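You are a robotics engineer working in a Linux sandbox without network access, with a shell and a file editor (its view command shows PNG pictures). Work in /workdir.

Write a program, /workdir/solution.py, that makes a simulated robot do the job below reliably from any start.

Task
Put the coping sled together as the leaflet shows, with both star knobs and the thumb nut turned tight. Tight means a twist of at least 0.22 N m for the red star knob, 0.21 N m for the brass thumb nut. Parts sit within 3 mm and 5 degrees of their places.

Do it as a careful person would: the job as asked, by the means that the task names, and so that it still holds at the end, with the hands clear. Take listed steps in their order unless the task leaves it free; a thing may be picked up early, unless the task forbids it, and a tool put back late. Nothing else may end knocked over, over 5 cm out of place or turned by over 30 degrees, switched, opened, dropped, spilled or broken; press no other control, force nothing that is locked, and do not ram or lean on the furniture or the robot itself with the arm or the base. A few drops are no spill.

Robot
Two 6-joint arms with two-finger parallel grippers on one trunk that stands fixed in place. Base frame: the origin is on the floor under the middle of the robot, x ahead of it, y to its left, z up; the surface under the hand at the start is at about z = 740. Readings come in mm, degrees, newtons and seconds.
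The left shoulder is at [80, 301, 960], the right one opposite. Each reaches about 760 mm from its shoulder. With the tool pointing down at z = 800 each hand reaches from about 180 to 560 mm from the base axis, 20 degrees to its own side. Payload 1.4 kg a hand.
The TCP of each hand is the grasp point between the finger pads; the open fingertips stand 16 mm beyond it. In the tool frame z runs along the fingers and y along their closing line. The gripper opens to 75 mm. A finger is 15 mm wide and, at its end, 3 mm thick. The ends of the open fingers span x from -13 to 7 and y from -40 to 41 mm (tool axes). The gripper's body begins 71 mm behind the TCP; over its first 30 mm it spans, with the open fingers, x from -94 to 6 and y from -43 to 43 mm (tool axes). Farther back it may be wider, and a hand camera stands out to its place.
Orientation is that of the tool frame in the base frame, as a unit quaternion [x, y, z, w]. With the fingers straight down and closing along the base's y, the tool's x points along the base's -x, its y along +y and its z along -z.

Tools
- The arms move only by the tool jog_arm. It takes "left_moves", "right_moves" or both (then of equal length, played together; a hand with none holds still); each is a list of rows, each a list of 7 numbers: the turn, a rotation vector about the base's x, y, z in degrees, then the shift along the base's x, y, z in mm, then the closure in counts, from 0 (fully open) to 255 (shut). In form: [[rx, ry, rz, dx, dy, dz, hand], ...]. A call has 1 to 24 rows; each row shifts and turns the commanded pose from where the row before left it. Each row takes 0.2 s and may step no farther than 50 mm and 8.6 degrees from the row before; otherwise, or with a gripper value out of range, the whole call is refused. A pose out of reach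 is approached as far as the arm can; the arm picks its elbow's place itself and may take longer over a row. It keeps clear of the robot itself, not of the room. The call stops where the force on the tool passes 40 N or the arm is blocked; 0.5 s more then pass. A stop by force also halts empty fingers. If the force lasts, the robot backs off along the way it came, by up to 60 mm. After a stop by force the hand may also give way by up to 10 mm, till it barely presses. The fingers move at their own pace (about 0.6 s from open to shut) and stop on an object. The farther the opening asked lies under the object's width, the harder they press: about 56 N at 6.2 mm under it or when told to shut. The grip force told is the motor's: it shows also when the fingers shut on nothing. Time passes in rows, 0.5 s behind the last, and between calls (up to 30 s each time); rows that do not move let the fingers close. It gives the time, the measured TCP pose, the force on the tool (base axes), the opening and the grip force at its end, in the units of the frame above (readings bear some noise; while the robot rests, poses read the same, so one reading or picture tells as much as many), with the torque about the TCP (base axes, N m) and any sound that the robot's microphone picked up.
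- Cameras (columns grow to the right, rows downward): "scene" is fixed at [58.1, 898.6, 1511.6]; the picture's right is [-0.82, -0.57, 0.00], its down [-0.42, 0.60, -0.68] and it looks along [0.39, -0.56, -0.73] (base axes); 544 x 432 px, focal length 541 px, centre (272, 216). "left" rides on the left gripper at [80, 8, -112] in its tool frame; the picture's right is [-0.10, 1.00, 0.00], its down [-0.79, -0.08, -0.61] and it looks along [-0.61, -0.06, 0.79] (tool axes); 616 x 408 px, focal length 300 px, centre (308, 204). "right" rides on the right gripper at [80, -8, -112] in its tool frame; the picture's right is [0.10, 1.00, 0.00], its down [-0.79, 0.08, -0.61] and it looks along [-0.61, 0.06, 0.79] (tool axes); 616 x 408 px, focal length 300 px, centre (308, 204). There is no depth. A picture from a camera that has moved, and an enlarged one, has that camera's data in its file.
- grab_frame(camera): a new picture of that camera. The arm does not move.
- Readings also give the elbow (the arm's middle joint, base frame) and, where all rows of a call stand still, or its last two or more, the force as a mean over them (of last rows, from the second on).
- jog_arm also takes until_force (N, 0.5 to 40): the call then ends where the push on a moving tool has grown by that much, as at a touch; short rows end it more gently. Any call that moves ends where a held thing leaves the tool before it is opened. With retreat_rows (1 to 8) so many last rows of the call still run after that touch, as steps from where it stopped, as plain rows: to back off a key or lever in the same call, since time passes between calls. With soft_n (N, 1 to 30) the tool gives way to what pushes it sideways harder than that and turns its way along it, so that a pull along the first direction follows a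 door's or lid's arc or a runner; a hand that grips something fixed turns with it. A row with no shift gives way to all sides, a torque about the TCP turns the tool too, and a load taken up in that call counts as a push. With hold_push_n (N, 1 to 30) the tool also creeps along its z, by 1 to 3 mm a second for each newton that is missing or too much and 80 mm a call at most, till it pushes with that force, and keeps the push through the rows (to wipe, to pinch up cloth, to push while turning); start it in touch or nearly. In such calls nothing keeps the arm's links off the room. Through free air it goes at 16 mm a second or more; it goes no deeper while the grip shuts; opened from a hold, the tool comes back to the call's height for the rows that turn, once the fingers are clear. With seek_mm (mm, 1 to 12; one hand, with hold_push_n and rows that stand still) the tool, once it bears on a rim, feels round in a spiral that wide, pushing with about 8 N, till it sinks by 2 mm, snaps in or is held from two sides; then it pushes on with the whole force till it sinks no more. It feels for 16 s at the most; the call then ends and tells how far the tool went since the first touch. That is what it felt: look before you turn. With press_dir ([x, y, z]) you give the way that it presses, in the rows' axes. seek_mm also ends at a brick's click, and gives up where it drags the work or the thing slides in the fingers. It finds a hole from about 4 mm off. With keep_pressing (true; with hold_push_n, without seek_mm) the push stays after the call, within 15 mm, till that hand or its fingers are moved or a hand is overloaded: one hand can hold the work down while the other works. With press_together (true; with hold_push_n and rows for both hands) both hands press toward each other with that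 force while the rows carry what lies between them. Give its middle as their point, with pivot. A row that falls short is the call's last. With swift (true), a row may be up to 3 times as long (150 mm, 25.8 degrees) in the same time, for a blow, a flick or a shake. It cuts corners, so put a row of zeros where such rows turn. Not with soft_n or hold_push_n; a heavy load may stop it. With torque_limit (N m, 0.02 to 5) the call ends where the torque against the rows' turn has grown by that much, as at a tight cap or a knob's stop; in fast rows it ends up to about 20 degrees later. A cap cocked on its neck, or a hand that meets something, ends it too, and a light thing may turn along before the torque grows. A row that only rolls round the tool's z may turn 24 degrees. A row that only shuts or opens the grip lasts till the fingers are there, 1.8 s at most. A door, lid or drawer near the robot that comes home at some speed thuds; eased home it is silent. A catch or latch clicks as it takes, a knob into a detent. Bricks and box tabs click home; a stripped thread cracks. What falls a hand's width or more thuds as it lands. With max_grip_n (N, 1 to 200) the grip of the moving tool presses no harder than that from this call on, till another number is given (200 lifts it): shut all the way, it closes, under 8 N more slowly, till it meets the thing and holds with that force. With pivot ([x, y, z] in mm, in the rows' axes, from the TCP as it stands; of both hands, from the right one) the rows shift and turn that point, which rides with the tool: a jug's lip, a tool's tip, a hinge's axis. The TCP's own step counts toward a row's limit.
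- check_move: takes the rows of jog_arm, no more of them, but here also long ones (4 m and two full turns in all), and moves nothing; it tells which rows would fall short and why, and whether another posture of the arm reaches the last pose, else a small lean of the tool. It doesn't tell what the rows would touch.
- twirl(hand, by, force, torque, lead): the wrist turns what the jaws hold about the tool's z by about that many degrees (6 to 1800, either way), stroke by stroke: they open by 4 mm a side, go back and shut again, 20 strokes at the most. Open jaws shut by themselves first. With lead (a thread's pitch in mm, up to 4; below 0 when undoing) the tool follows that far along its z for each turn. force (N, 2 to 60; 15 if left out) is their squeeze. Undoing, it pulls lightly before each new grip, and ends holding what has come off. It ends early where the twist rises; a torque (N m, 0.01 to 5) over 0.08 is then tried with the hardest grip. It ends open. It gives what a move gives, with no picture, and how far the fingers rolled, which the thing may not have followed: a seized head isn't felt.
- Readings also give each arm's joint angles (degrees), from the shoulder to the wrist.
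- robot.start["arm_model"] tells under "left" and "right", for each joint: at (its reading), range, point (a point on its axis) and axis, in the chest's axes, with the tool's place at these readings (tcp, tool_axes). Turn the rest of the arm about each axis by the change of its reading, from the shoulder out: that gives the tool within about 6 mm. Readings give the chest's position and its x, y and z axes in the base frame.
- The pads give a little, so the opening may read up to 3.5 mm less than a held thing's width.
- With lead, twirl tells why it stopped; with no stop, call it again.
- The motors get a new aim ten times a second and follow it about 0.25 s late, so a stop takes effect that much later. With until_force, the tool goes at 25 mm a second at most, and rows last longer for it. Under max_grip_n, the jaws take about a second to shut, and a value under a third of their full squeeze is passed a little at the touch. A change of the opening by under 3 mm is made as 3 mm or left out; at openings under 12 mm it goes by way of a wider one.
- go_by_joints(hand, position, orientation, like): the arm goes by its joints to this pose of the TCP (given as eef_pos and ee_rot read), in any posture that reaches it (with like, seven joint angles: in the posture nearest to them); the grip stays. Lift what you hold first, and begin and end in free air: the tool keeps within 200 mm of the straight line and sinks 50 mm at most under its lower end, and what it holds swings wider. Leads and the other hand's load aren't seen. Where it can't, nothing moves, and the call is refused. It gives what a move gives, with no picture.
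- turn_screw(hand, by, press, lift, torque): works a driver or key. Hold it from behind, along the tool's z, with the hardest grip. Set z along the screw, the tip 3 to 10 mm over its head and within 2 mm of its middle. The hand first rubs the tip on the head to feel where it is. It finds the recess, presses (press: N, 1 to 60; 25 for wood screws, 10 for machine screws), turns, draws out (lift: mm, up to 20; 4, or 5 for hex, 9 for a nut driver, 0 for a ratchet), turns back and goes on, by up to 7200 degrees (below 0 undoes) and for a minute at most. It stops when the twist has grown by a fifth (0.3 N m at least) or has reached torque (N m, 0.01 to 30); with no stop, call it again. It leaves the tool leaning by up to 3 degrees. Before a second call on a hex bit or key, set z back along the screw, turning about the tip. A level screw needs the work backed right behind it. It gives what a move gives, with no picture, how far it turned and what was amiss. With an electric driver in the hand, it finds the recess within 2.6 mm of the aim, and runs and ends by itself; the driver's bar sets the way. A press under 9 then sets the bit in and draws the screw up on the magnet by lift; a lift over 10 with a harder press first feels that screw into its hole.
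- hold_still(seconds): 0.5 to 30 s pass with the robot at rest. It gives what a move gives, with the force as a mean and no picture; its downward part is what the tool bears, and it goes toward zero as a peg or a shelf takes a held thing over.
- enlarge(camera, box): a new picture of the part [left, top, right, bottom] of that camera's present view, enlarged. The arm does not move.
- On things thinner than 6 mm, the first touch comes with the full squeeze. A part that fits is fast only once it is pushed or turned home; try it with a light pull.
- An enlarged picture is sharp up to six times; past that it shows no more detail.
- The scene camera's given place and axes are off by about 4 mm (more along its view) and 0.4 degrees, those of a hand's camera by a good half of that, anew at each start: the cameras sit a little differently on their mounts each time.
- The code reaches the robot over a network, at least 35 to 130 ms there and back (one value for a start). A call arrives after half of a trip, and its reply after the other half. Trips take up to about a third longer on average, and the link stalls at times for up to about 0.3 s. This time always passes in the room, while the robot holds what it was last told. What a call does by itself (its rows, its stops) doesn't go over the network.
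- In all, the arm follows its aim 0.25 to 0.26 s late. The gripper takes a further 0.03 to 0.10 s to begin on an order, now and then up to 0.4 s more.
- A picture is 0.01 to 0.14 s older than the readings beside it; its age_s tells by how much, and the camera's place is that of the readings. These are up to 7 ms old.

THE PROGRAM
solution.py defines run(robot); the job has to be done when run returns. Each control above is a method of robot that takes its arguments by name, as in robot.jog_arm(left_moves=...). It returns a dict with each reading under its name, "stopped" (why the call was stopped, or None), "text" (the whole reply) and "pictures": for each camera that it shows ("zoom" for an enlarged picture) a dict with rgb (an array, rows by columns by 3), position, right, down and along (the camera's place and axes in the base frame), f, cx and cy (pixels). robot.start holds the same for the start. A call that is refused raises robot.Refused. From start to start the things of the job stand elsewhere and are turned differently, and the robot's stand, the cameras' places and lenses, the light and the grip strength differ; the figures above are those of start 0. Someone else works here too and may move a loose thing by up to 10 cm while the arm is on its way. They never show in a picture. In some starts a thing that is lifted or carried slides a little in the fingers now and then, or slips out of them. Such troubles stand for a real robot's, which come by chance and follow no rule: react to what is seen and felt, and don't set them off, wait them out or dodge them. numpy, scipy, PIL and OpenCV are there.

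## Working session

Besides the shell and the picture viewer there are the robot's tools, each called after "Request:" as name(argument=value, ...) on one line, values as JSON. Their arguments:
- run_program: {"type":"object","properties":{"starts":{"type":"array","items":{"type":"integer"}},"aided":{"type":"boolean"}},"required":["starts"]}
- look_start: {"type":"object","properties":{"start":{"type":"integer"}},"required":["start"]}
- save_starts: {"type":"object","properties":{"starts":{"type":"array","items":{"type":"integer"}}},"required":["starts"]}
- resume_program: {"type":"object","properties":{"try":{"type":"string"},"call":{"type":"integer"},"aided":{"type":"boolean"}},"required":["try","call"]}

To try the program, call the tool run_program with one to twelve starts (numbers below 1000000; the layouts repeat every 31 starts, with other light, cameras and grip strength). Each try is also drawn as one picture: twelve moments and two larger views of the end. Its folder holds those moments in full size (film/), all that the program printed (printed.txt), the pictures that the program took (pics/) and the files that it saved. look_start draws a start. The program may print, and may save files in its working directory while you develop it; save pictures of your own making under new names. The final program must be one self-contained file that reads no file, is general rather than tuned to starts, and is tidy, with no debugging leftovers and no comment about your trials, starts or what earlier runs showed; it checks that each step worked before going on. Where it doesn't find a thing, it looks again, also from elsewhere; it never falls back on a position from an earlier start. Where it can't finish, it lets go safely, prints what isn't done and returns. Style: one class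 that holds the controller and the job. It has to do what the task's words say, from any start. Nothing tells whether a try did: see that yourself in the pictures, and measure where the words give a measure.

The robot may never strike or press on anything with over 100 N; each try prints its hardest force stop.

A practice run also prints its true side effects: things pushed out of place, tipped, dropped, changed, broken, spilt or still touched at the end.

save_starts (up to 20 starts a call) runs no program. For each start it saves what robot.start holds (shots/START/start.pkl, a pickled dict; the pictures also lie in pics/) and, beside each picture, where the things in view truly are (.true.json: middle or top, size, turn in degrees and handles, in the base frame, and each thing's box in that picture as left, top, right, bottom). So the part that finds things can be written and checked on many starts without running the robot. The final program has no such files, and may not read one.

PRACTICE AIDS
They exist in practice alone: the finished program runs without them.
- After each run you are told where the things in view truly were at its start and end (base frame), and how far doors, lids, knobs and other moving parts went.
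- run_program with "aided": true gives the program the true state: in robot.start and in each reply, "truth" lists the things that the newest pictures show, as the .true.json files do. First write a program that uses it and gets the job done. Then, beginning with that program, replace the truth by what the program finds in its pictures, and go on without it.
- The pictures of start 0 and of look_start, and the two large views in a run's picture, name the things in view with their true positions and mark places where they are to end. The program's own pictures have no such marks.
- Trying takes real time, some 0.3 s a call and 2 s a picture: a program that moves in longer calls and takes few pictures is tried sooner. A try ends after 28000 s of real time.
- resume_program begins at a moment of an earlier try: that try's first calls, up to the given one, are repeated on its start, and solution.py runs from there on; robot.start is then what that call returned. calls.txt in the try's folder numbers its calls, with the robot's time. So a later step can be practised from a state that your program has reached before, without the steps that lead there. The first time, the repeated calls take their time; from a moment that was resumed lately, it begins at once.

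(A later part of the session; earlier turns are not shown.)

```bash
cd /workdir; ls -R runs | head -60; cat runs/002_start3/calls.txt; cat runs/002_start3/printed.txt; python3 -c "
from PIL import Image
import glob
f=sorted(glob.glob('runs/002_start3/pics/*zoom*.png'))
print(f)
M=Image.new('RGB',(544*3,432*2))
for i,x in enumerate(f[1:7]): M.paste(Image.open(x),((i%3)*544,(i//3)*432))
M.save('/tmp/m.png')
M=Image.new('RGB',(544*2,432*2))
for i,x in enumerate(f[:1]+f[7:]): M.paste(Image.open(x),((i%2)*544,(i//2)*432))
M.save('/tmp/m2.png')
"
```

```text
runs:
002_start3

runs/002_start3:
calls.txt
film
film.png
pics
printed.txt
solution.py

runs/002_start3/film:
00_0s.png
01_0s.png
02_0s.png
03_0s.png
04_0s.png
05_0s.png
06_1s.png
07_1s.png
08_1s.png
09_1s.png
10_1s.png
11_1s.png

runs/002_start3/pics:
000_left.json
000_left.png
000_right.json
000_right.png
000_scene.json
000_scene.png
001_zoom.json
001_zoom.png
002_zoom.json
002_zoom.png
003_zoom.json
003_zoom.png
004_zoom.json
004_zoom.png
005_zoom.json
005_zoom.png
006_zoom.json
006_zoom.png
007_zoom.json
007_zoom.png
008_zoom.json
008_zoom.png
009_zoom.json
009_zoom.png
010_zoom.json
010_zoom.png
1 0.1 s enlarge
2 0.2 s enlarge
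3 0.4 s enlarge
4 0.5 s enlarge
5 0.6 s enlarge
6 0.8 s enlarge
7 0.9 s enlarge
8 1.0 s enlarge
9 1.2 s enlarge
10 1.3 s enlarge
(432, 544, 3) 1025.5 74.0 321.4 None 1.73 times; it has an f, cx and cy of its own
(432, 544, 3) 2934.9 -237.4 839.1 None 4.95 times; it has an f, cx and cy of its own
(432, 544, 3) 2690.3 -625.6 741.9 None 4.53 times; it has an f, cx and cy of its own
(432, 544, 3) 2848.6 -126.4 556.8 None 4.80 times; it has an f, cx and cy of its own
(432, 544, 3) 2690.3 -534.9 469.9 None 4.53 times; it has an f, cx and cy of its own
(432, 544, 3) 2934.9 9.9 332.2 None 4.95 times; it has an f, cx and cy of its own
(432, 544, 3) 2441.6 -316.3 189.3 None 4.11 times; it has an f, cx and cy of its own
(432, 544, 3) 1793.6 247.8 234.1 None 3.02 times; it has an f, cx and cy of its own
(432, 544, 3) 1291.4 200.2 -21.2 None 2.18 times; it has an f, cx and cy of its own
(432, 544, 3) 1241.7 485.4 291.3 None 2.09 times; it has an f, cx and cy of its own
['runs/002_start3/pics/001_zoom.png', 'runs/002_start3/pics/002_zoom.png', 'runs/002_start3/pics/003_zoom.png', 'runs/002_start3/pics/004_zoom.png', 'runs/002_start3/pics/005_zoom.png', 'runs/002_start3/pics/006_zoom.png', 'runs/002_start3/pics/007_zoom.png', 'runs/002_start3/pics/008_zoom.png', 'runs/002_start3/pics/009_zoom.png', 'runs/002_start3/pics/010_zoom.png']
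```

View /tmp/m.png

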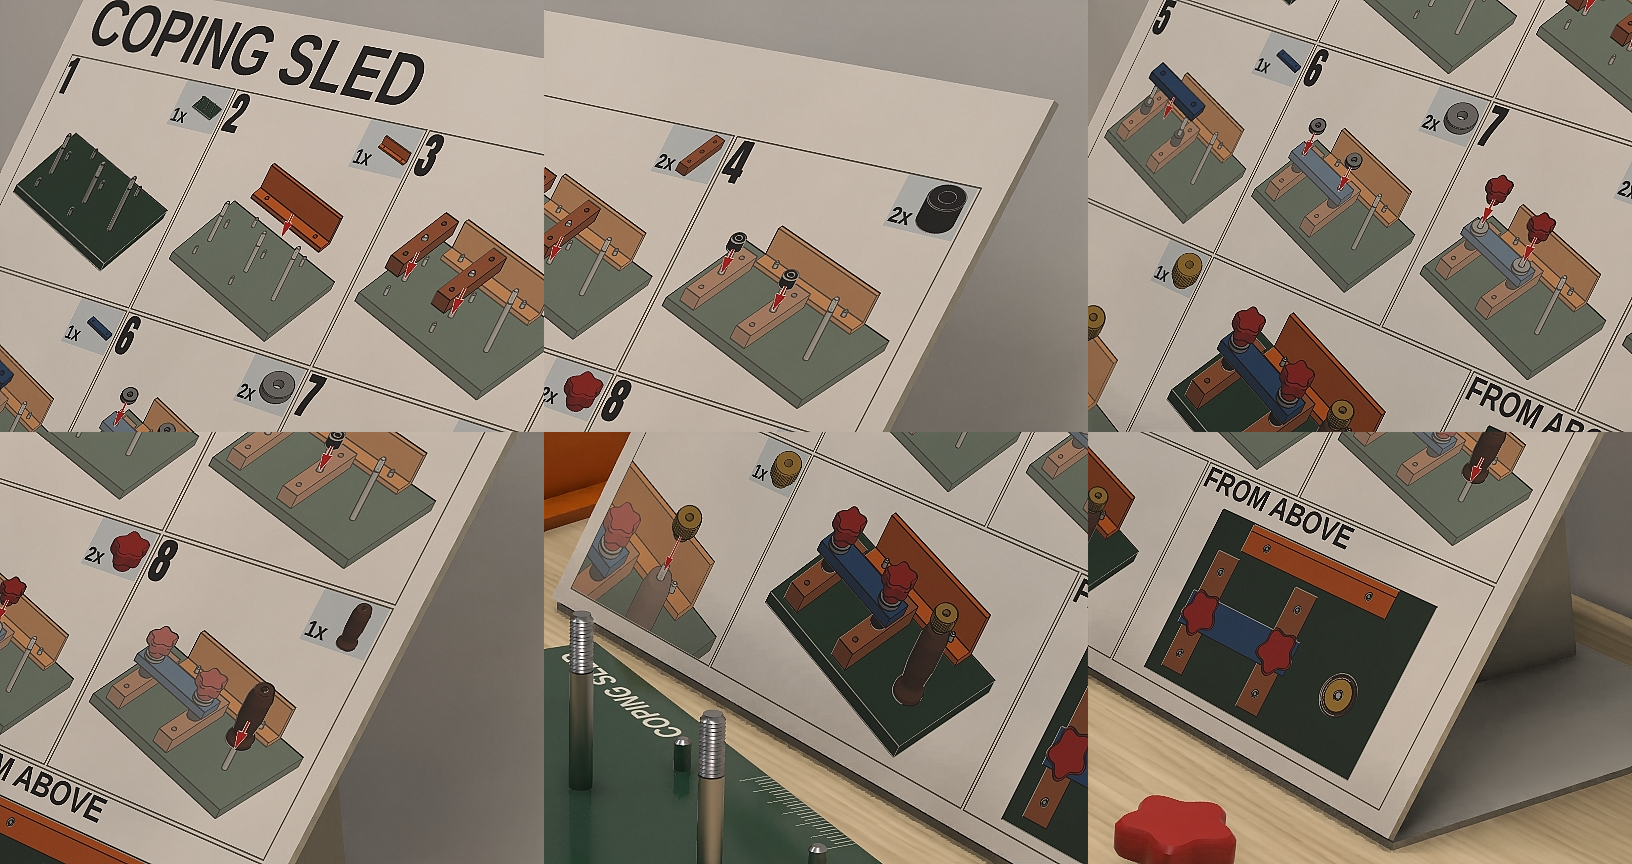

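View /tmp/m2.png

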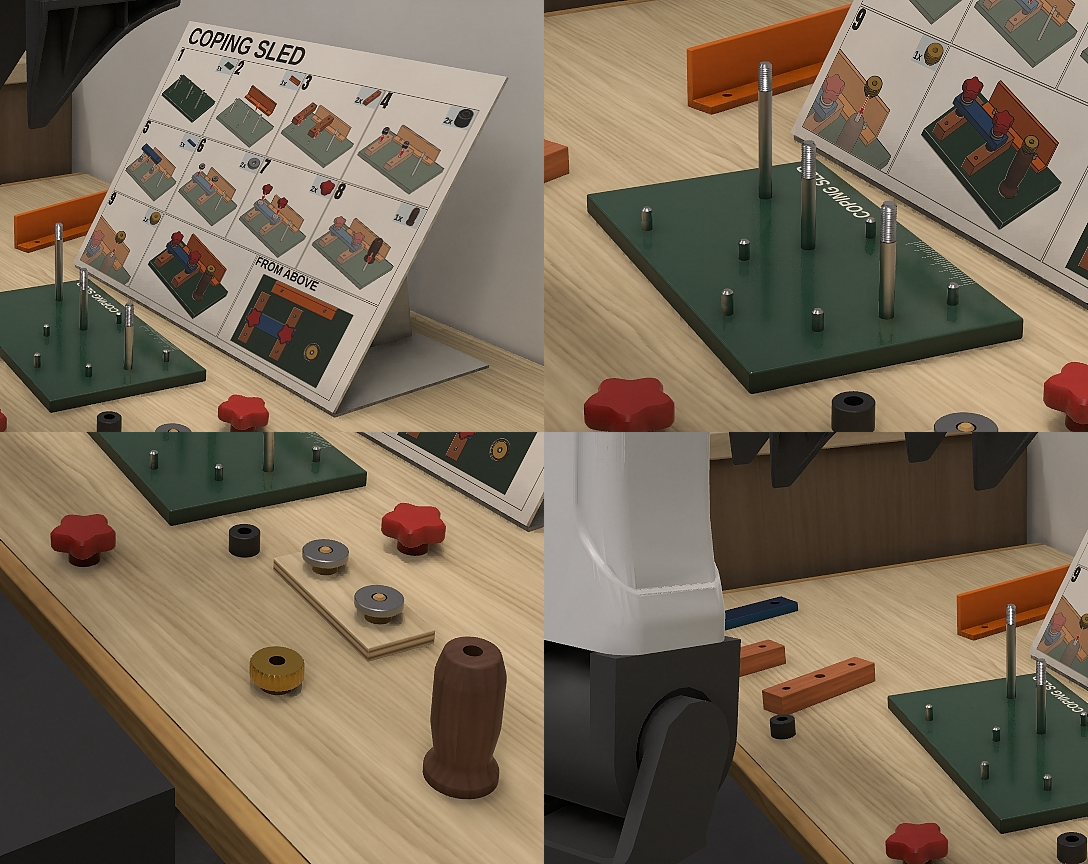

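View /workdir/runs/002_start3/film.png

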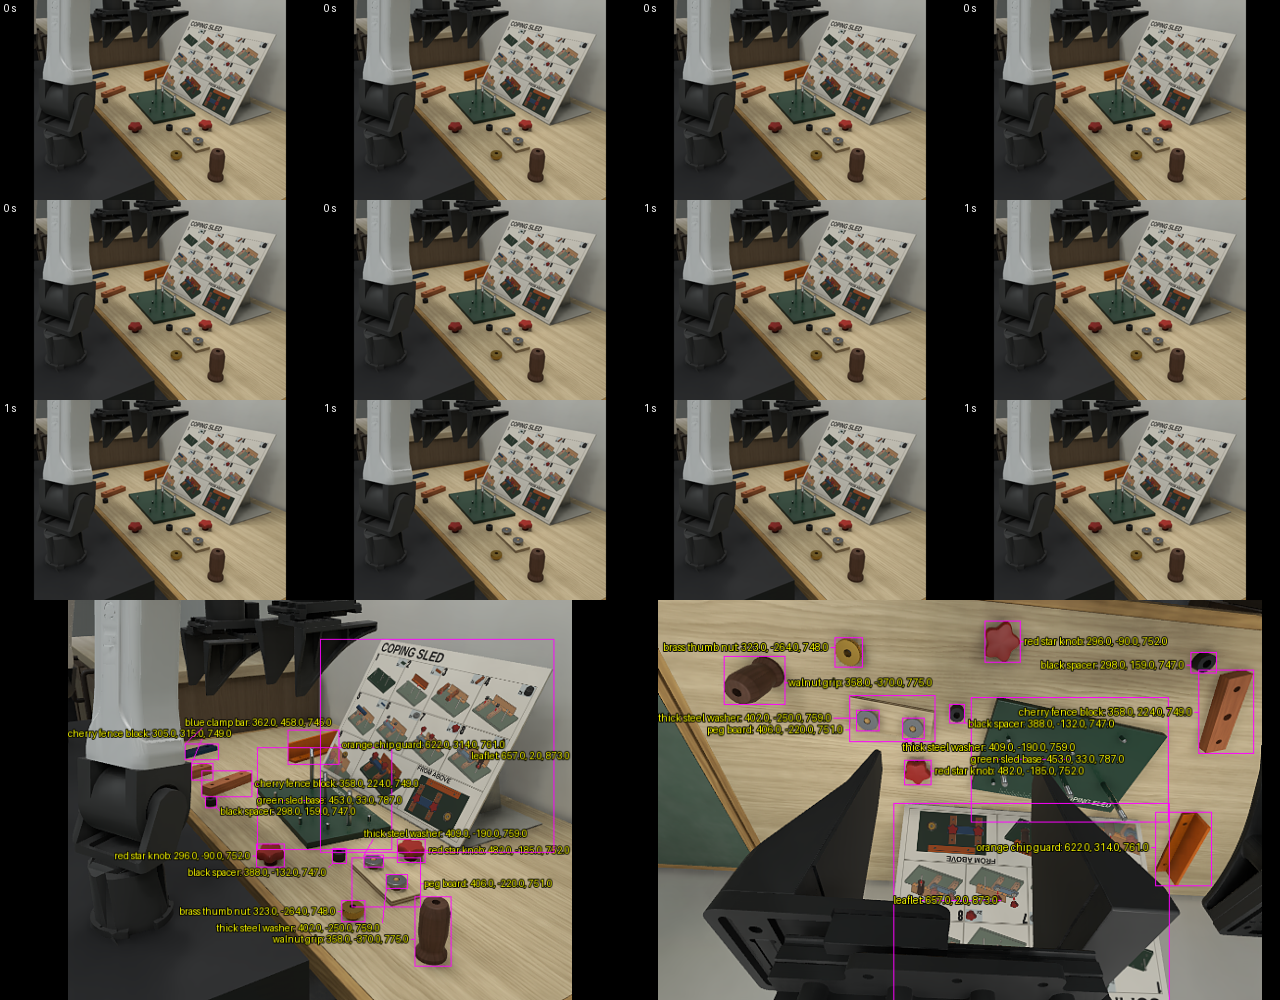

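```bash
cd /workdir; cat > /tmp/m.py <<'E'
import json,glob,pickle
import numpy as np
from scipy.spatial.transform import Rotation as Ro
import matplotlib
E
python3 /tmp/m.py; cat > /tmp/m.py <<'E'
import json,glob,pickle
import numpy as np,cv2
from scipy.spatial.transform import Rotation as Ro
np.set_printoptions(precision=2,suppress=True,linewidth=150)
for s in range(4):
    d=pickle.load(open(f'shots/{s}/start.pkl','rb'))
    for h in ('left','right'):
        m=d['arm_model'][h]
        at=np.array(m['at']);P=np.array(m['point']);A=np.array(m['axis']);tcp=np.array(m['tcp']);R=np.array(m['tool_axes']).T
        # bring to canonical: j1=0,j2=0,j3=90,j4=90,j5=90,j6=0
        q=np.array([0,0,0,90,90,90,0.])
        P=P.copy();A=A.copy()
        for i in range(7):
            if i==2: continue
            r=Ro.from_rotvec(A[i]/np.linalg.norm(A[i])*np.radians(q[i]-at[i])).as_matrix()
            for j in range(i+1,7):
                P[j]=P[i]+r@(P[j]-P[i]);A[j]=r@A[j]
            tcp=P[i]+r@(tcp-P[i]);R=r@R
        print(s,h,P.tolist().__repr__()[:0],np.round(P,1).tolist(),np.round(A,2).tolist(),tcp,np.round(R,3).tolist())
M=np.full((4*420,4*420,3),255,np.uint8)
for s in range(16):
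    things={}
    for c in ['scene','left','right']:
        for t in json.load(open(f'shots/{s}/pics/000_{c}.true.json'))['things']:
            things[(t['name'],tuple(t['centre']))]=t
    im=np.full((420,420,3),255,np.uint8)
    k=0.3
    def px(p): return (int(210-(p[1]-80)*k),int(380-p[0]*k))
    for y in (300,-300):
        cv2.circle(im,px((60,y)),int(492*k),(200,200,200),1);cv2.circle(im,px((60,y)),int(616*k),(230,200,200),1);cv2.circle(im,px((60,y)),3,(0,0,0),-1)
    for t in things.values():
        a=np.radians(t['yaw']);R=np.array([[np.cos(a),-np.sin(a)],[np.sin(a),np.cos(a)]])
        pts=[px(np.array(t['centre'][:2])+R@(np.array(v)*t['size'][:2])/2) for v in ((1,1),(1,-1),(-1,-1),(-1,1))]
        col={'green':(0,128,0),'cherry':(60,90,200),'black':(0,0,0),'blue':(255,0,0),'red':(0,0,255),'orange':(0,140,255),'brass':(0,200,200),'walnut':(30,50,90)}.get(t['name'].split()[0],(128,128,128))
        cv2.polylines(im,[np.array(pts)],True,col,2)
        if 'base' in t['name']: print(s,t['centre'],t['yaw'],[ (x['centre'],x['yaw']) for x in things.values() if x['name']=='leaflet'],set(x['name'] for x in things.values())-{'green sled base','cherry fence block','black spacer','thick steel washer','blue clamp bar','walnut grip','orange chip guard','red star knob','brass thumb nut','peg board','leaflet'})
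    cv2.putText(im,str(s),(5,20),0,0.7,(0,0,0),2)
    M[(s//4)*420:(s//4+1)*420,(s%4)*420:(s%4+1)*420]=im
cv2.imwrite('/tmp/m.png',M)
E
python3 /tmp/m.py; python3 -c "import cv2,scipy,numpy;print(cv2.__version__,scipy.__version__,numpy.__version__)"; which gcc cc g++
```

```text
0 left  [[60.0, 300.0, -40.9], [80.0, 299.9, 0.0], [80.0, 299.9, 0.0], [80.0, 299.9, 264.0], [325.0, 299.9, 324.0], [364.5, 299.9, 250.0], [325.0, 300.0, 214.7]] [[0.0, 0.0, -1.0], [0.0, 1.0, 0.0], [0.0, 0.0, 0.0], [0.0, 1.0, 0.0], [0.0, 1.0, 0.0], [1.0, -0.0, -0.0], [-0.0, -0.0, 1.0]] [280.99 299.99  83.72] [[-1.0, 0.0, 0.0], [0.0, 1.0, 0.0], [0.0, 0.0, -1.0]]
0 right  [[60.0, -300.0, -40.9], [80.0, -300.0, 0.0], [80.0, -300.0, 0.0], [79.9, -299.9, 264.0], [325.0, -300.0, 324.0], [364.5, -299.9, 250.1], [325.0, -300.0, 214.7]] [[0.0, 0.0, 1.0], [0.0, 1.0, 0.0], [0.0, 0.0, 0.0], [0.0, 1.0, -0.0], [0.0, 1.0, -0.0], [-1.0, -0.0, -0.0], [0.0, -0.0, -1.0]] [ 281.06 -299.96   83.7 ] [[-1.0, -0.0, 0.0], [-0.0, 1.0, -0.0], [-0.0, -0.0, -1.0]]
1 left  [[60.0, 300.0, -40.9], [80.0, 299.9, 0.0], [80.0, 299.9, 0.0], [80.0, 300.0, 264.0], [325.0, 299.9, 324.0], [364.5, 300.0, 250.0], [325.0, 300.0, 214.8]] [[0.0, 0.0, -1.0], [-0.0, 1.0, 0.0], [0.0, 0.0, 0.0], [-0.0, 1.0, 0.0], [-0.0, 1.0, 0.0], [1.0, 0.0, 0.0], [0.0, 0.0, 1.0]] [281.   299.96  83.75] [[-1.0, -0.0, -0.0], [-0.0, 1.0, -0.0], [-0.0, -0.0, -1.0]]
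1 right  [[60.0, -300.0, -40.9], [80.0, -300.0, -0.0], [80.0, -300.0, -0.0], [80.0, -300.0, 264.0], [325.0, -300.0, 324.0], [364.5, -300.0, 250.0], [325.0, -300.0, 214.7]] [[0.0, 0.0, 1.0], [-0.0, 1.0, 0.0], [0.0, 0.0, 0.0], [-0.0, 1.0, -0.0], [-0.0, 1.0, -0.0], [-1.0, -0.0, -0.0], [0.0, -0.0, -1.0]] [ 281.   -299.99   83.76] [[-1.0, -0.0, 0.0], [-0.0, 1.0, -0.0], [-0.0, -0.0, -1.0]]
2 left  [[60.0, 300.0, -40.9], [80.0, 299.9, -0.0], [80.0, 299.9, -0.0], [80.0, 300.0, 264.0], [324.9, 300.0, 324.1], [364.5, 300.0, 250.0], [325.0, 300.0, 214.7]] [[0.0, 0.0, -1.0], [-0.0, 1.0, 0.0], [0.0, 0.0, 0.0], [-0.0, 1.0, -0.0], [-0.0, 1.0, -0.0], [1.0, 0.0, -0.0], [0.0, -0.0, 1.0]] [280.98 300.03  83.76] [[-1.0, -0.0, -0.0], [-0.0, 1.0, 0.0], [0.0, 0.0, -1.0]]
2 right  [[60.0, -300.0, -40.9], [80.0, -299.9, 0.0], [80.0, -299.9, 0.0], [80.0, -300.0, 264.0], [325.0, -299.9, 324.0], [364.5, -300.0, 250.0], [325.0, -300.0, 214.7]] [[0.0, 0.0, 1.0], [0.0, 1.0, 0.0], [0.0, 0.0, 0.0], [0.0, 1.0, -0.0], [0.0, 1.0, -0.0], [-1.0, 0.0, -0.0], [0.0, -0.0, -1.0]] [ 280.94 -300.01   83.72] [[-1.0, -0.0, 0.0], [-0.0, 1.0, -0.0], [-0.0, -0.0, -1.0]]
3 left  [[60.0, 300.0, -40.9], [79.9, 300.0, 0.0], [79.9, 300.0, 0.0], [80.0, 300.0, 264.0], [325.0, 300.0, 324.0], [364.5, 300.0, 250.0], [325.1, 300.0, 214.7]] [[0.0, 0.0, -1.0], [-0.0, 1.0, 0.0], [0.0, 0.0, 0.0], [-0.0, 1.0, 0.0], [-0.0, 1.0, 0.0], [1.0, 0.0, 0.0], [-0.0, -0.0, 1.0]] [281.04 300.05  83.7 ] [[-1.0, -0.0, 0.0], [-0.0, 1.0, 0.0], [0.0, 0.0, -1.0]]
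3 right  [[60.0, -300.0, -40.9], [80.0, -300.0, 0.0], [80.0, -300.0, 0.0], [80.0, -300.0, 264.1], [325.0, -300.0, 324.0], [364.5, -299.9, 250.0], [325.0, -300.0, 214.7]] [[0.0, 0.0, 1.0], [-0.0, 1.0, 0.0], [0.0, 0.0, 0.0], [-0.0, 1.0, 0.0], [-0.0, 1.0, 0.0], [-1.0, -0.0, 0.0], [-0.0, 0.0, -1.0]] [ 280.97 -299.97   83.66] [[-1.0, 0.0, -0.0], [-0.0, 1.0, 0.0], [0.0, 0.0, -1.0]]
0 [435.0, 268.0, 787.0] -92.0 [([665.0, 239.0, 873.0], -88.0)] set()
1 [431.0, 152.0, 787.0] -33.0 [([694.0, 184.0, 873.0], -90.0)] set()
2 [582.0, 43.0, 787.0] -79.0 [] set()
3 [453.0, 33.0, 787.0] 83.0 [([657.0, 2.0, 873.0], -91.0)] set()
4 [504.0, 78.0, 787.0] -109.0 [] set()
5 [386.0, 147.0, 787.0] -172.0 [([644.0, 84.0, 873.0], -90.0)] set()
6 [560.0, 114.0, 787.0] -86.0 [] {'red rosette'}
7 [457.0, 202.0, 787.0] -93.0 [([688.0, 200.0, 873.0], -88.0)] {'red rosette'}
8 [489.0, 16.0, 787.0] -97.0 [] set()
9 [552.0, 105.0, 787.0] -84.0 [] set()
10 [487.0, -39.0, 787.0] -95.0 [] set()
11 [497.0, 154.0, 787.0] -88.0 [([721.0, 176.0, 873.0], -91.0)] {'red rosette'}
12 [442.0, 99.0, 787.0] 99.0 [] set()
13 [508.0, 41.0, 787.0] -88.0 [] set()
14 [531.0, 153.0, 787.0] -90.0 [] {'red rosette'}
15 [456.0, 262.0, 787.0] -81.0 [([683.0, 224.0, 873.0], -89.0)] set()
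4.12.0 1.16.1 2.3.5Traceback (most recent call last):
  File "/tmp/m.py", line 4, in <module>
    import matplotlib
ModuleNotFoundError: No module named 'matplotlib'
which: no gcc in (/usr/local/sbin:/usr/local/bin:/usr/sbin:/usr/bin:/sbin:/bin)
which: no cc in (/usr/local/sbin:/usr/local/bin:/usr/sbin:/usr/bin:/sbin:/bin)
which: no g++ in (/usr/local/sbin:/usr/local/bin:/usr/sbin:/usr/bin:/sbin:/bin)
```

View /tmp/m.png

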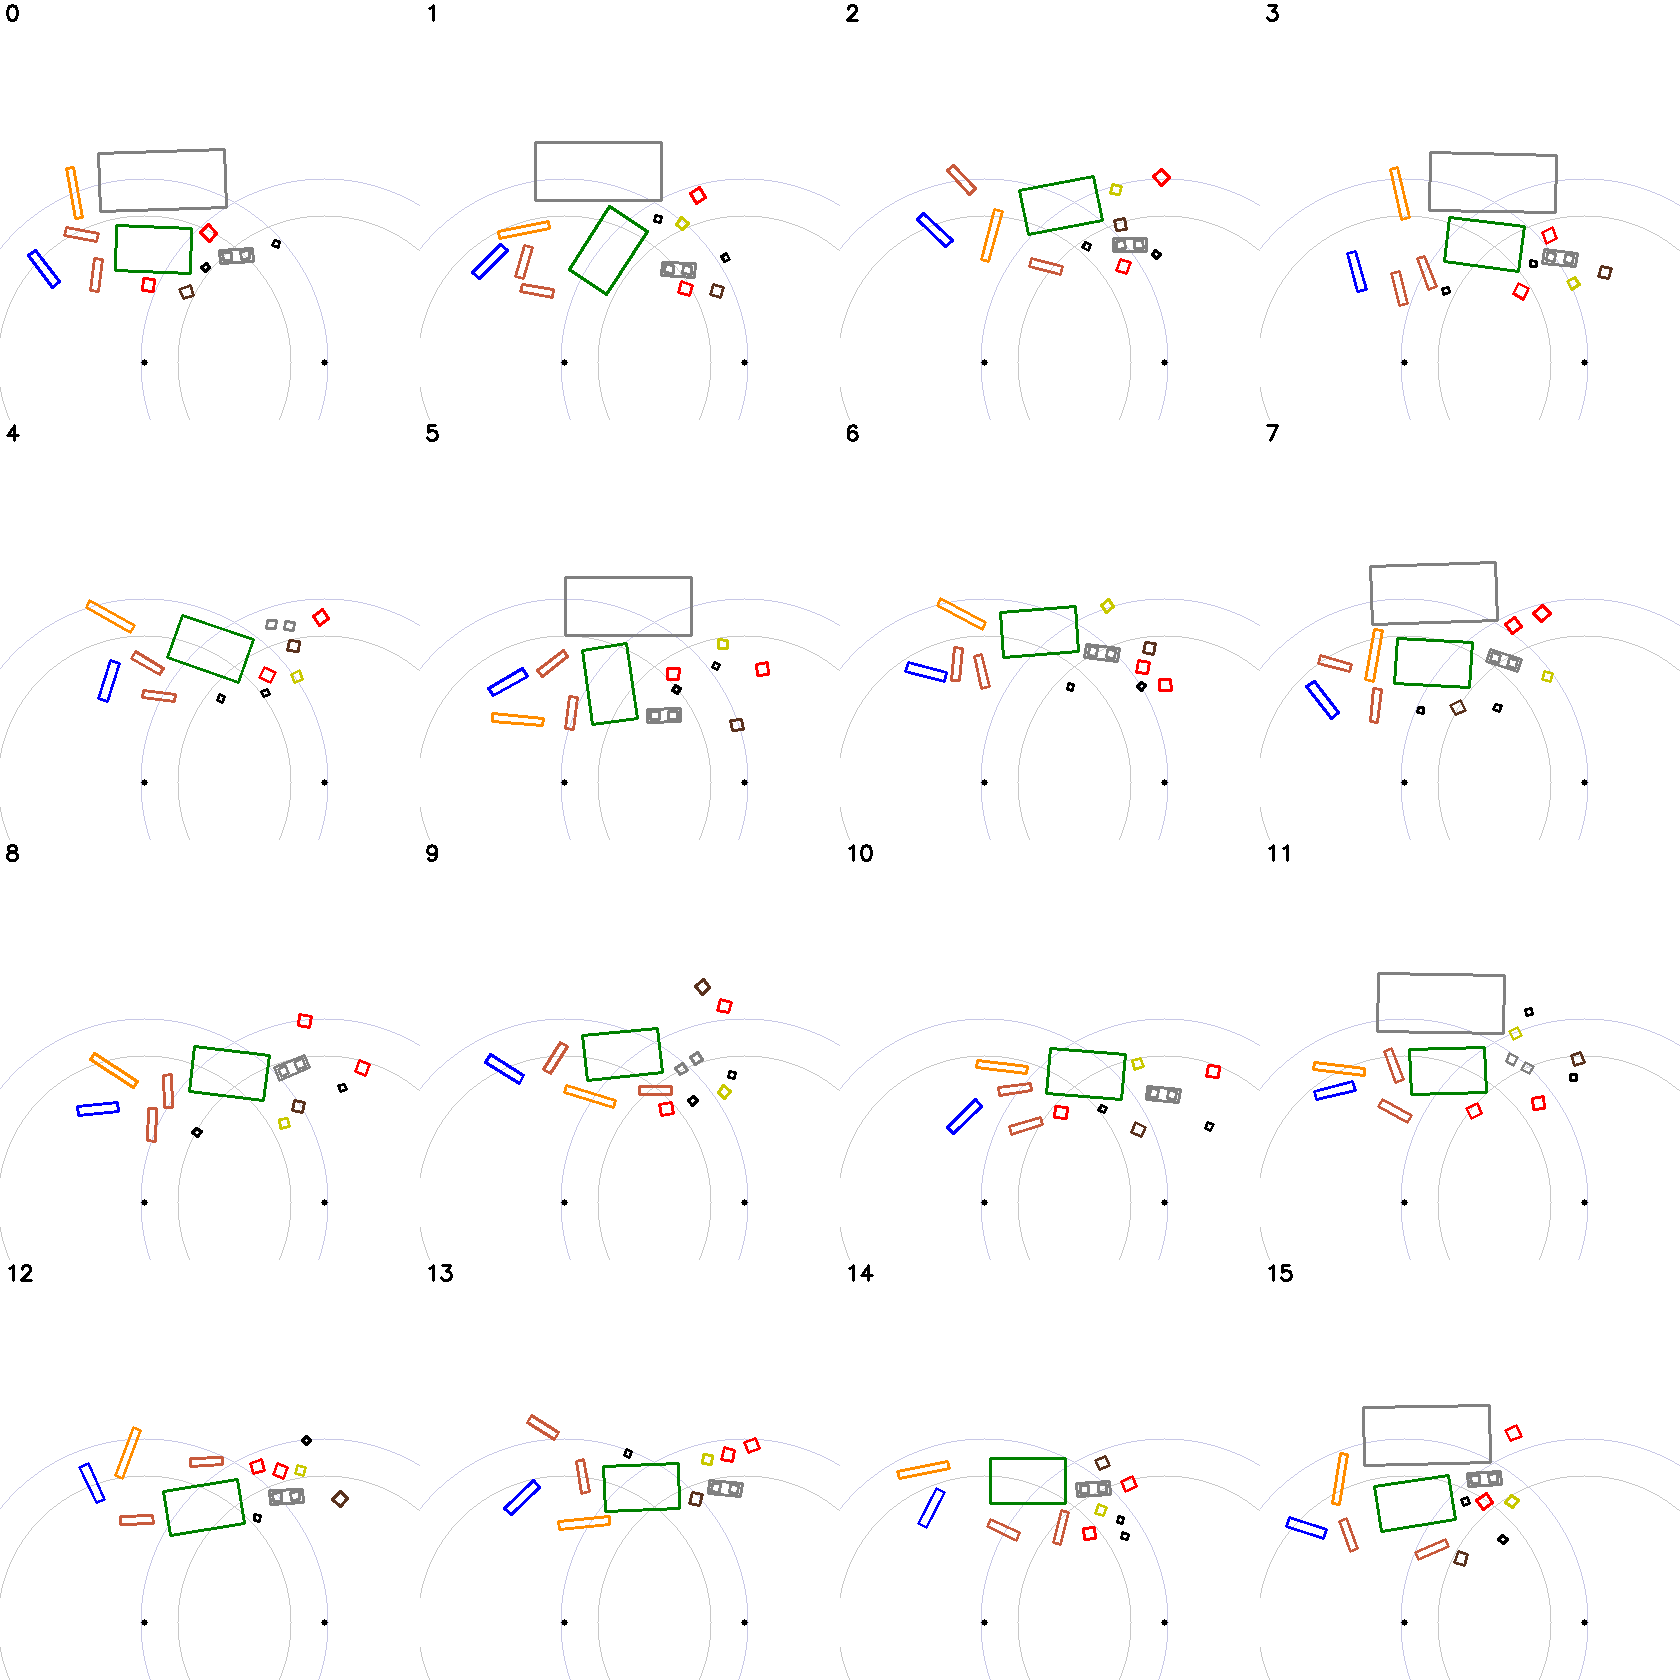

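```bash
mkdir -p /workdir/dev; cd /workdir; cat > solution.py <<'E'
import numpy as np, time, os, pickle, sys
from scipy.spatial.transform import Rotation as Ro
def down(yaw,tilt=0):
    return (Ro.from_euler('z',yaw,degrees=True)*Ro.from_euler('y',180-tilt,degrees=True))
def run(robot):
    print(os.getcwd(),os.listdir('.'),os.path.exists('/workdir/dev'),os.cpu_count(), sys.version)
    r=robot.start
    cp=np.array(r['left_eef_pos']);cR=Ro.from_quat(r['left_ee_rot'])
    def show(r,tag):
        p=np.array(r['left_eef_pos']);R=Ro.from_quat(r['left_ee_rot'])
        print(tag,'t',r['clock'],'cmd',cp.round(1),'err',(p-cp).round(1),'rerr',(R*cR.inv()).as_rotvec(degrees=True).round(2),'F',r['left_contact_force'],r['stopped'],list(r['pictures']),'real %.1f'%(time.time()-t0))
    t0=time.time()
    def go(p,R,n=None,tag=''):
        nonlocal cp,cR
        d=np.array(p)-cp;w=(R*cR.inv()).as_rotvec(degrees=True)
        n=n or int(max(1,np.linalg.norm(d)/30+1,np.linalg.norm(w)/8+1))
        r=robot.jog_arm(left_moves=[list(w/n)+list(d/n)+[0]]*n)
        cp=np.array(p,float);cR=R
        show(r,tag);return r
    r=go([380,268,900],down(0))
    print(r['text']);print(r.keys())
    show(robot.hold_still(seconds=1),'hold')
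    go(cp,cR,tag='zero')
    go(cp,cR,tag='zero')
    for d in ([1,0,0],)*6+([-1,0,0],)*8+([0,1,0],)*6+([0,-1,0],)*8+([0,0,1],)*6+([0,0,-1],)*8:
        go(cp+d,cR,tag=str(d))
    for p,y,t in (([380,268,920],0,0),([400,268,880],0,-20),([400,268,880],90,0),([400,268,880],-80,0),([380,268,980],0,-36)):
        go(p,down(y,t))
        r=robot.grab_frame(camera='left');print(r['text'],r.keys(),time.time()-t0)
        for box in ([0,0,308,204],[308,0,616,204],[154,102,462,306]):
            robot.enlarge(camera='left',box=box);print(time.time()-t0)
E
```

```text
(no output)
```

Request:
run_program(starts=[0], aided=true)

```text
start 0: the program ran to its end; ended at 49 s after 71 calls; force stops 0; side effects: none; picture: runs/003_start0/film.png
truly, at the start (base frame, mm): green sled base middle [435.0, 268.0, 787.0], turned -92.0 degrees; cherry fence block middle [485.0, 508.0, 749.0], turned -10.0 degrees; black spacer middle [454.0, -141.0, 747.0], turned 162.0 degrees; thick steel washer middle [412.0, 23.0, 759.0], turned -86.0 degrees; cherry fence block middle [351.0, 458.0, 749.0], turned -98.0 degrees; black spacer middle [376.0, 94.0, 747.0], turned 131.0 degrees; thick steel washer middle [417.0, -37.0, 759.0], turned -86.0 degrees; blue clamp bar middle [371.0, 634.0, 745.0], turned -143.0 degrees; walnut grip middle [292.0, 158.0, 775.0], turned 109.0 degrees; orange chip guard middle [623.0, 531.0, 761.0], turned -170.0 degrees; red star knob middle [317.0, 285.0, 752.0], turned -7.0 degrees; red star knob middle [490.0, 84.0, 752.0], turned 45.0 degrees; leaflet middle [665.0, 239.0, 873.0], turned -88.0 degrees; peg board middle [414.0, -7.0, 751.0], turned -86.0 degrees
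truly, at the end (base frame, mm): green sled base middle [435.0, 268.0, 787.0], turned -92.0 degrees; cherry fence block middle [485.0, 508.0, 749.0], turned -10.0 degrees; black spacer middle [454.0, -141.0, 747.0], turned 162.0 degrees; thick steel washer middle [412.0, 23.0, 759.0], turned -86.0 degrees; cherry fence block middle [351.0, 458.0, 749.0], turned -98.0 degrees; black spacer middle [376.0, 94.0, 747.0], turned 131.0 degrees; thick steel washer middle [417.0, -37.0, 759.0], turned -86.0 degrees; blue clamp bar middle [371.0, 634.0, 745.0], turned -143.0 degrees; walnut grip middle [292.0, 158.0, 775.0], turned 109.0 degrees; orange chip guard middle [623.0, 531.0, 761.0], turned -170.0 degrees; red star knob middle [317.0, 285.0, 752.0], turned -7.0 degrees; red star knob middle [490.0, 84.0, 752.0], turned 45.0 degrees; leaflet middle [665.0, 239.0, 873.0], turned -88.0 degrees; peg board middle [414.0, -7.0, 751.0], turned -86.0 degrees
 [] real 22.9
[0, 0, 1] t 29.3 cmd [378. 266. 905.] err [-1.3  1.1 -3.5] rerr [-0.92  0.8  -0.46] F [1.9, 0.8, -0.6] None [] real 23.5
[0, 0, 1] t 30.1 cmd [378. 266. 906.] err [-1.3  1.1 -4.4] rerr [-0.92  0.8  -0.46] F [0.4, 1.6, -0.8] None [] real 23.9
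[0, 0, -1] t 30.8 cmd [378. 266. 905.] err [-1.2  1.  -3.3] rerr [-0.92  0.8  -0.46] F [1.1, 0.8, -1.1] None [] real 24.4
[0, 0, -1] t 31.6 cmd [378. 266. 904.] err [-1.2  1.  -2.3] rerr [-0.8   0.8  -0.46] F [1.2, 0.9, -0.9] None [] real 25.0
[0, 0, -1] t 32.3 cmd [378. 266. 903.] err [-1.2  0.9 -1.3] rerr [-0.8   0.8  -0.46] F [1.5, 1.0, 0.1] None [] real 26.0
[0, 0, -1] t 33.1 cmd [378. 266. 902.] err [-1.2  0.9 -0.3] rerr [-0.8   0.8  -0.46] F [2.4, 1.0, 0.6] None [] real 26.4
[0, 0, -1] t 33.9 cmd [378. 266. 901.] err [-1.2  0.8  0.7] rerr [-0.8   0.8  -0.46] F [2.5, 1.3, 2.0] None [] real 26.8
[0, 0, -1] t 34.6 cmd [378. 266. 900.] err [-1.3  0.8  1.6] rerr [-0.8   0.8  -0.46] F [2.6, 0.7, 1.9] None [] real 27.4
[0, 0, -1] t 35.4 cmd [378. 266. 899.] err [-1.1  0.7  2.5] rerr [-0.8   0.69 -0.46] F [2.8, 0.6, 1.1] None [] real 27.9
[0, 0, -1] t 36.1 cmd [378. 266. 898.] err [-0.3  0.9  3.2] rerr [-0.92  0.46 -0.34] F [2.3, 1.2, 1.6] None [] real 28.5
 t 36.9 cmd [380. 268. 920.] err [ 0.9 -1.3 -9.5] rerr [-0.92  0.46 -0.34] F [-2.4, 0.3, -3.7] None [] real 29.1
taken dict_keys(['stopped', 'text', 'taken', 'truth', 'pictures']) 29.98490262031555
30.462398052215576
30.920634984970093
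31.35304832458496
 t 38.2 cmd [400. 268. 880.] err [ 6.3 -2.6 -2.3] rerr [ 0.23 -2.62 -0.04] F [-9.6, -0.9, -2.5] None [] real 32.2
taken dict_keys(['stopped', 'text', 'taken', 'truth', 'pictures']) 32.87680196762085
33.400434494018555
33.90684103965759
34.36174297332764
 t 41.4 cmd [400. 268. 880.] err [-5.7 -3.4 -3.3] rerr [-1.38  2.19 -2.43] F [7.9, -0.3, 0.4] None [] real 36.4
taken dict_keys(['stopped', 'text', 'taken', 'truth', 'pictures']) 37.300695180892944
37.85828757286072
38.385982275009155
38.90505862236023
 t 46.7 cmd [400. 268. 880.] err [-2.6  1.6 -6.5] rerr [-0.35  2.09  1.7 ] F [9.2, -0.5, 0.6] None [] real 42.4
taken dict_keys(['stopped', 'text', 'taken', 'truth', 'pictures']) 43.359339237213135
43.88339567184448
44.31462264060974
44.834678649902344
 t 48.7 cmd [380. 268. 980.] err [ 11.6  -4.5 -54.4] rerr [-14.69 -17.87 -43.69] F [-10.6, 1.0, -2.6] None [] real 46.1
taken dict_keys(['stopped', 'text', 'taken', 'truth', 'pictures']) 46.884374380111694
47.44662261009216
47.94766330718994
48.48823308944702
```

```bash
cd /workdir; cat runs/003*/printed.txt | cut -c1-220; ls runs/003*/pics | head -80
```

```text
/workdir/runs/003_start0 ['.link', 'solution.py', 'printed.txt', 'pics'] True 2 3.13.15 (main, Aug  5 2026, 12:25:43) [GCC 15.3.0]
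 t 1.4 cmd [380. 268. 900.] err [-1.8  1.9  8.9] rerr [-1.03  0.11 -0.92] F [0.9, 1.4, 2.8] None [] real 1.1
clock: 1.4
left_eef_pos: [378.2, 269.9, 908.9]
left_ee_rot: [0.008, 1.0, -0.009, -0.001]
left_contact_force: [0.9, 1.4, 2.8]
left_torque: [-0.06, 0.11, -0.07]
left_width: 75.0
left_gripper_force: 0.0
left_joint angles: [4.4, 21.7, 0.0, 94.9, 63.4, 89.0, 3.5]
left_elbow: [177.0, 291.0, 1205.1]
right_eef_pos: [301.7, -386.9, 983.4]
right_ee_rot: [0.007, 1.0, 0.003, -0.017]
right_contact_force: [-0.1, -0.3, 0.5]
right_torque: [0.03, 0.0, 0.01]
right_width: 75.0
right_gripper_force: 0.1
right_joint angles: [-16.9, 7.6, 0.0, 96.1, 78.3, 90.2, -16.1]
right_elbow: [113.0, -316.3, 1222.0]
left joints allow a turn about the tool's z of: [130.0, -110.0]
chest position: [0.1, 0.1, 960.1]
chest axes: [[1.0, 0.0, 0.0], [0.0, 1.0, 0.0], [0.0, 0.0, 1.0]]
dict_keys(['stopped', 'text', 'clock', 'left_eef_pos', 'left_ee_rot', 'left_contact_force', 'left_torque', 'left_width', 'left_gripper_force', 'left_joint angles', 'left_elbow', 'right_eef_pos', 'right_ee_rot', 'right_co
hold t 2.9 cmd [380. 268. 900.] err [1.3 1.  8.3] rerr [-1.03 -0.57 -0.46] F [0.8, 1.0, 2.1] None [] real 1.9
zero t 3.6 cmd [380. 268. 900.] err [1.2 0.9 8.2] rerr [-1.03 -0.57 -0.46] F [-0.6, 1.8, 3.0] None [] real 2.4
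zero t 4.4 cmd [380. 268. 900.] err [1.2 0.9 8.1] rerr [-1.03 -0.57 -0.46] F [0.8, 1.5, 2.9] None [] real 3.0
[1, 0, 0] t 5.2 cmd [381. 268. 900.] err [0.2 0.9 8.1] rerr [-1.03 -0.57 -0.46] F [-0.8, 1.8, 2.0] None [] real 3.4
[1, 0, 0] t 5.9 cmd [382. 268. 900.] err [-0.9  0.8  8. ] rerr [-1.03 -0.57 -0.46] F [-1.5, 1.3, 2.2] None [] real 4.5
[1, 0, 0] t 6.7 cmd [383. 268. 900.] err [-2.1  0.8  6.9] rerr [-1.03 -0.34 -0.46] F [-2.8, 0.8, 1.8] None [] real 5.1
[1, 0, 0] t 7.4 cmd [384. 268. 900.] err [-3.2  0.8  6.4] rerr [-1.03 -0.34 -0.46] F [-3.9, 0.3, 1.1] None [] real 5.7
[1, 0, 0] t 8.2 cmd [385. 268. 900.] err [-4.3  0.8  4.8] rerr [-1.03  0.11 -0.46] F [-5.4, 0.9, 0.1] None [] real 6.3
[1, 0, 0] t 8.9 cmd [386. 268. 900.] err [-5.4  0.8  4.1] rerr [-1.03  0.23 -0.46] F [-6.8, 0.7, -0.1] None [] real 6.9
[-1, 0, 0] t 9.7 cmd [385. 268. 900.] err [-4.4  0.8  4.1] rerr [-1.03  0.23 -0.46] F [-6.3, 0.8, 0.1] None [] real 7.5
[-1, 0, 0] t 10.4 cmd [384. 268. 900.] err [-3.4  0.7  4.1] rerr [-1.03  0.23 -0.46] F [-4.3, 0.7, -0.6] None [] real 8.1
[-1, 0, 0] t 11.2 cmd [383. 268. 900.] err [-2.4  0.7  4. ] rerr [-1.03  0.23 -0.46] F [-2.5, 1.1, 0.6] None [] real 9.0
[-1, 0, 0] t 11.9 cmd [382. 268. 900.] err [-1.5  0.6  4. ] rerr [-1.03  0.23 -0.46] F [-0.7, 1.0, 1.0] None [] real 9.6
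[-1, 0, 0] t 12.7 cmd [381. 268. 900.] err [-0.5  0.6  3.9] rerr [-0.92  0.23 -0.46] F [0.1, 1.2, 2.4] None [] real 10.1
[-1, 0, 0] t 13.4 cmd [380. 268. 900.] err [0.4 0.6 3.8] rerr [-0.92  0.23 -0.46] F [2.0, 0.9, 1.7] None [] real 10.6
[-1, 0, 0] t 14.2 cmd [379. 268. 900.] err [1.3 0.5 3.7] rerr [-0.92  0.23 -0.46] F [3.9, 0.4, 2.4] None [] real 11.2
[-1, 0, 0] t 14.9 cmd [378. 268. 900.] err [1.4 0.4 2.9] rerr [-0.92  0.34 -0.46] F [4.9, 0.6, 1.9] None [] real 11.8
[0, 1, 0] t 15.7 cmd [378. 269. 900.] err [-0.3 -0.4  1.8] rerr [-0.92  0.69 -0.46] F [6.1, -0.5, 1.8] None [] real 12.4
[0, 1, 0] t 16.4 cmd [378. 270. 900.] err [-0.4 -1.3  1.7] rerr [-0.92  0.69 -0.46] F [4.6, 1.4, 2.2] None [] real 13.4
[0, 1, 0] t 17.2 cmd [378. 271. 900.] err [-0.4 -1.9  1.7] rerr [-0.92  0.69 -0.46] F [4.3, 0.0, 1.8] None [] real 13.9
[0, 1, 0] t 18.0 cmd [378. 272. 900.] err [-0.5 -2.   1.7] rerr [-0.92  0.69 -0.23] F [4.2, -0.7, 2.2] None [] real 14.5
[0, 1, 0] t 18.8 cmd [378. 273. 900.] err [-0.6 -2.8  1.7] rerr [-0.92  0.69 -0.23] F [4.5, -1.5, 1.9] None [] real 15.1
[0, 1, 0] t 19.5 cmd [378. 274. 900.] err [-0.6 -3.7  1.7] rerr [-0.92  0.69 -0.23] F [4.2, -0.9, 0.9] None [] real 15.6
[0, -1, 0] t 20.3 cmd [378. 273. 900.] err [-0.6 -2.7  1.6] rerr [-0.92  0.69 -0.23] F [3.8, -1.4, 0.4] None [] real 16.2
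[0, -1, 0] t 21.0 cmd [378. 272. 900.] err [-0.7 -2.3  1.6] rerr [-0.92  0.69 -0.34] F [3.4, 0.1, 1.5] None [] real 16.7
[0, -1, 0] t 21.8 cmd [378. 271. 900.] err [-0.8 -1.7  1.4] rerr [-0.92  0.69 -0.34] F [3.0, -0.1, 1.3] None [] real 17.7
[0, -1, 0] t 22.6 cmd [378. 270. 900.] err [-0.9 -1.2  1.4] rerr [-0.92  0.69 -0.34] F [3.3, -0.4, 1.0] None [] real 18.3
[0, -1, 0] t 23.3 cmd [378. 269. 900.] err [-0.9 -0.2  1.4] rerr [-0.92  0.8  -0.46] F [3.8, 0.2, 1.6] None [] real 18.7
[0, -1, 0] t 24.1 cmd [378. 268. 900.] err [-1.   0.6  1.2] rerr [-0.92  0.8  -0.46] F [3.4, 0.2, 1.0] None [] real 19.2
[0, -1, 0] t 24.8 cmd [378. 267. 900.] err [-1.   1.5  1.2] rerr [-0.92  0.8  -0.46] F [3.8, 0.7, 1.2] None [] real 19.8
[0, -1, 0] t 25.6 cmd [378. 266. 900.] err [-1.1  1.6  1.5] rerr [-0.92  0.8  -0.46] F [2.6, 0.1, 2.1] None [] real 20.3
[0, 0, 1] t 26.3 cmd [378. 266. 901.] err [-1.2  1.3  0.5] rerr [-0.92  0.8  -0.46] F [2.7, 1.3, 1.3] None [] real 20.9
[0, 0, 1] t 27.1 cmd [378. 266. 902.] err [-1.2  1.2 -0.5] rerr [-0.92  0.8  -0.46] F [3.3, 0.9, 0.6] None [] real 21.8
[0, 0, 1] t 27.8 cmd [378. 266. 903.] err [-1.2  1.2 -1.5] rerr [-0.92  0.8  -0.46] F [0.8, 1.3, -1.0] None [] real 22.3
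[0, 0, 1] t 28.6 cmd [378. 266. 904.] err [-1.3  1.1 -2.5] rerr [-0.92  0.8  -0.46] F [1.7, 1.2, 0.3] None [] real 22.9
[0, 0, 1] t 29.3 cmd [378. 266. 905.] err [-1.3  1.1 -3.5] rerr [-0.92  0.8  -0.46] F [1.9, 0.8, -0.6] None [] real 23.5
[0, 0, 1] t 30.1 cmd [378. 266. 906.] err [-1.3  1.1 -4.4] rerr [-0.92  0.8  -0.46] F [0.4, 1.6, -0.8] None [] real 23.9
[0, 0, -1] t 30.8 cmd [378. 266. 905.] err [-1.2  1.  -3.3] rerr [-0.92  0.8  -0.46] F [1.1, 0.8, -1.1] None [] real 24.4
[0, 0, -1] t 31.6 cmd [378. 266. 904.] err [-1.2  1.  -2.3] rerr [-0.8   0.8  -0.46] F [1.2, 0.9, -0.9] None [] real 25.0
[0, 0, -1] t 32.3 cmd [378. 266. 903.] err [-1.2  0.9 -1.3] rerr [-0.8   0.8  -0.46] F [1.5, 1.0, 0.1] None [] real 26.0
[0, 0, -1] t 33.1 cmd [378. 266. 902.] err [-1.2  0.9 -0.3] rerr [-0.8   0.8  -0.46] F [2.4, 1.0, 0.6] None [] real 26.4
[0, 0, -1] t 33.9 cmd [378. 266. 901.] err [-1.2  0.8  0.7] rerr [-0.8   0.8  -0.46] F [2.5, 1.3, 2.0] None [] real 26.8
[0, 0, -1] t 34.6 cmd [378. 266. 900.] err [-1.3  0.8  1.6] rerr [-0.8   0.8  -0.46] F [2.6, 0.7, 1.9] None [] real 27.4
[0, 0, -1] t 35.4 cmd [378. 266. 899.] err [-1.1  0.7  2.5] rerr [-0.8   0.69 -0.46] F [2.8, 0.6, 1.1] None [] real 27.9
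[0, 0, -1] t 36.1 cmd [378. 266. 898.] err [-0.3  0.9  3.2] rerr [-0.92  0.46 -0.34] F [2.3, 1.2, 1.6] None [] real 28.5
 t 36.9 cmd [380. 268. 920.] err [ 0.9 -1.3 -9.5] rerr [-0.92  0.46 -0.34] F [-2.4, 0.3, -3.7] None [] real 29.1
taken dict_keys(['stopped', 'text', 'taken', 'truth', 'pictures']) 29.98490262031555
30.462398052215576
30.920634984970093
31.35304832458496
 t 38.2 cmd [400. 268. 880.] err [ 6.3 -2.6 -2.3] rerr [ 0.23 -2.62 -0.04] F [-9.6, -0.9, -2.5] None [] real 32.2
taken dict_keys(['stopped', 'text', 'taken', 'truth', 'pictures']) 32.87680196762085
33.400434494018555
33.90684103965759
34.36174297332764
 t 41.4 cmd [400. 268. 880.] err [-5.7 -3.4 -3.3] rerr [-1.38  2.19 -2.43] F [7.9, -0.3, 0.4] None [] real 36.4
taken dict_keys(['stopped', 'text', 'taken', 'truth', 'pictures']) 37.300695180892944
37.85828757286072
38.385982275009155
38.90505862236023
 t 46.7 cmd [400. 268. 880.] err [-2.6  1.6 -6.5] rerr [-0.35  2.09  1.7 ] F [9.2, -0.5, 0.6] None [] real 42.4
taken dict_keys(['stopped', 'text', 'taken', 'truth', 'pictures']) 43.359339237213135
43.88339567184448
44.31462264060974
44.834678649902344
 t 48.7 cmd [380. 268. 980.] err [ 11.6  -4.5 -54.4] rerr [-14.69 -17.87 -43.69] F [-10.6, 1.0, -2.6] None [] real 46.1
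taken dict_keys(['stopped', 'text', 'taken', 'truth', 'pictures']) 46.884374380111694
47.44662261009216
47.94766330718994
48.48823308944702
000_left.json
000_left.png
000_right.json
000_right.png
000_scene.json
000_scene.png
055_left.json
055_left.png
056_zoom.json
056_zoom.png
057_zoom.json
057_zoom.png
058_zoom.json
058_zoom.png
060_left.json
060_left.png
061_zoom.json
061_zoom.png
062_zoom.json
062_zoom.png
063_zoom.json
063_zoom.png
065_left.json
065_left.png
066_zoom.json
066_zoom.png
067_zoom.json
067_zoom.png
068_zoom.json
068_zoom.png
071_left.json
071_left.png
072_zoom.json
072_zoom.png
073_zoom.json
073_zoom.png
074_zoom.json
074_zoom.png
076_left.json
076_left.png
077_zoom.json
077_zoom.png
078_zoom.json
078_zoom.png
079_zoom.json
079_zoom.png
```

```bash
cd /workdir; cat > dev/mont.py <<'E'
import sys
from PIL import Image, ImageDraw
def mont(files,out='/tmp/m.png',cols=3,scale=1.0):
    ims=[Image.open(f).convert('RGB') for f in files]
    W=int(max(i.width for i in ims)*scale);H=int(max(i.height for i in ims)*scale)
    rows=(len(ims)+cols-1)//cols
    M=Image.new('RGB',(W*cols,H*rows))
    for i,(im,f) in enumerate(zip(ims,files)):
        if scale!=1: im=im.resize((int(im.width*scale),int(im.height*scale)),Image.LANCZOS)
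        ImageDraw.Draw(im).text((3,3),f.split('/')[-1],fill=(255,255,0))
        M.paste(im,((i%cols)*W,(i//cols)*H))
    M.save(out)
if __name__=='__main__':
    mont(sys.argv[3:],cols=int(sys.argv[1]),scale=float(sys.argv[2]))
E
cd runs/003_start0/pics; python3 /workdir/dev/mont.py 3 1 055_left.png 056_zoom.png 058_zoom.png 060_left.png 062_zoom.png 063_zoom.png 065_left.png 068_zoom.png 071_left.png; cat 056_zoom.json
```

```text
{"position": [301.9, 276.7, 1023.9], "right": [0.1035, 0.9945, -0.0162], "down": [0.7928, -0.0726, 0.6051], "along": [0.6006, -0.0754, -0.796], "f": 599.6, "cx": 616.0, "cy": 408.0, "age_s": 0.027}
```

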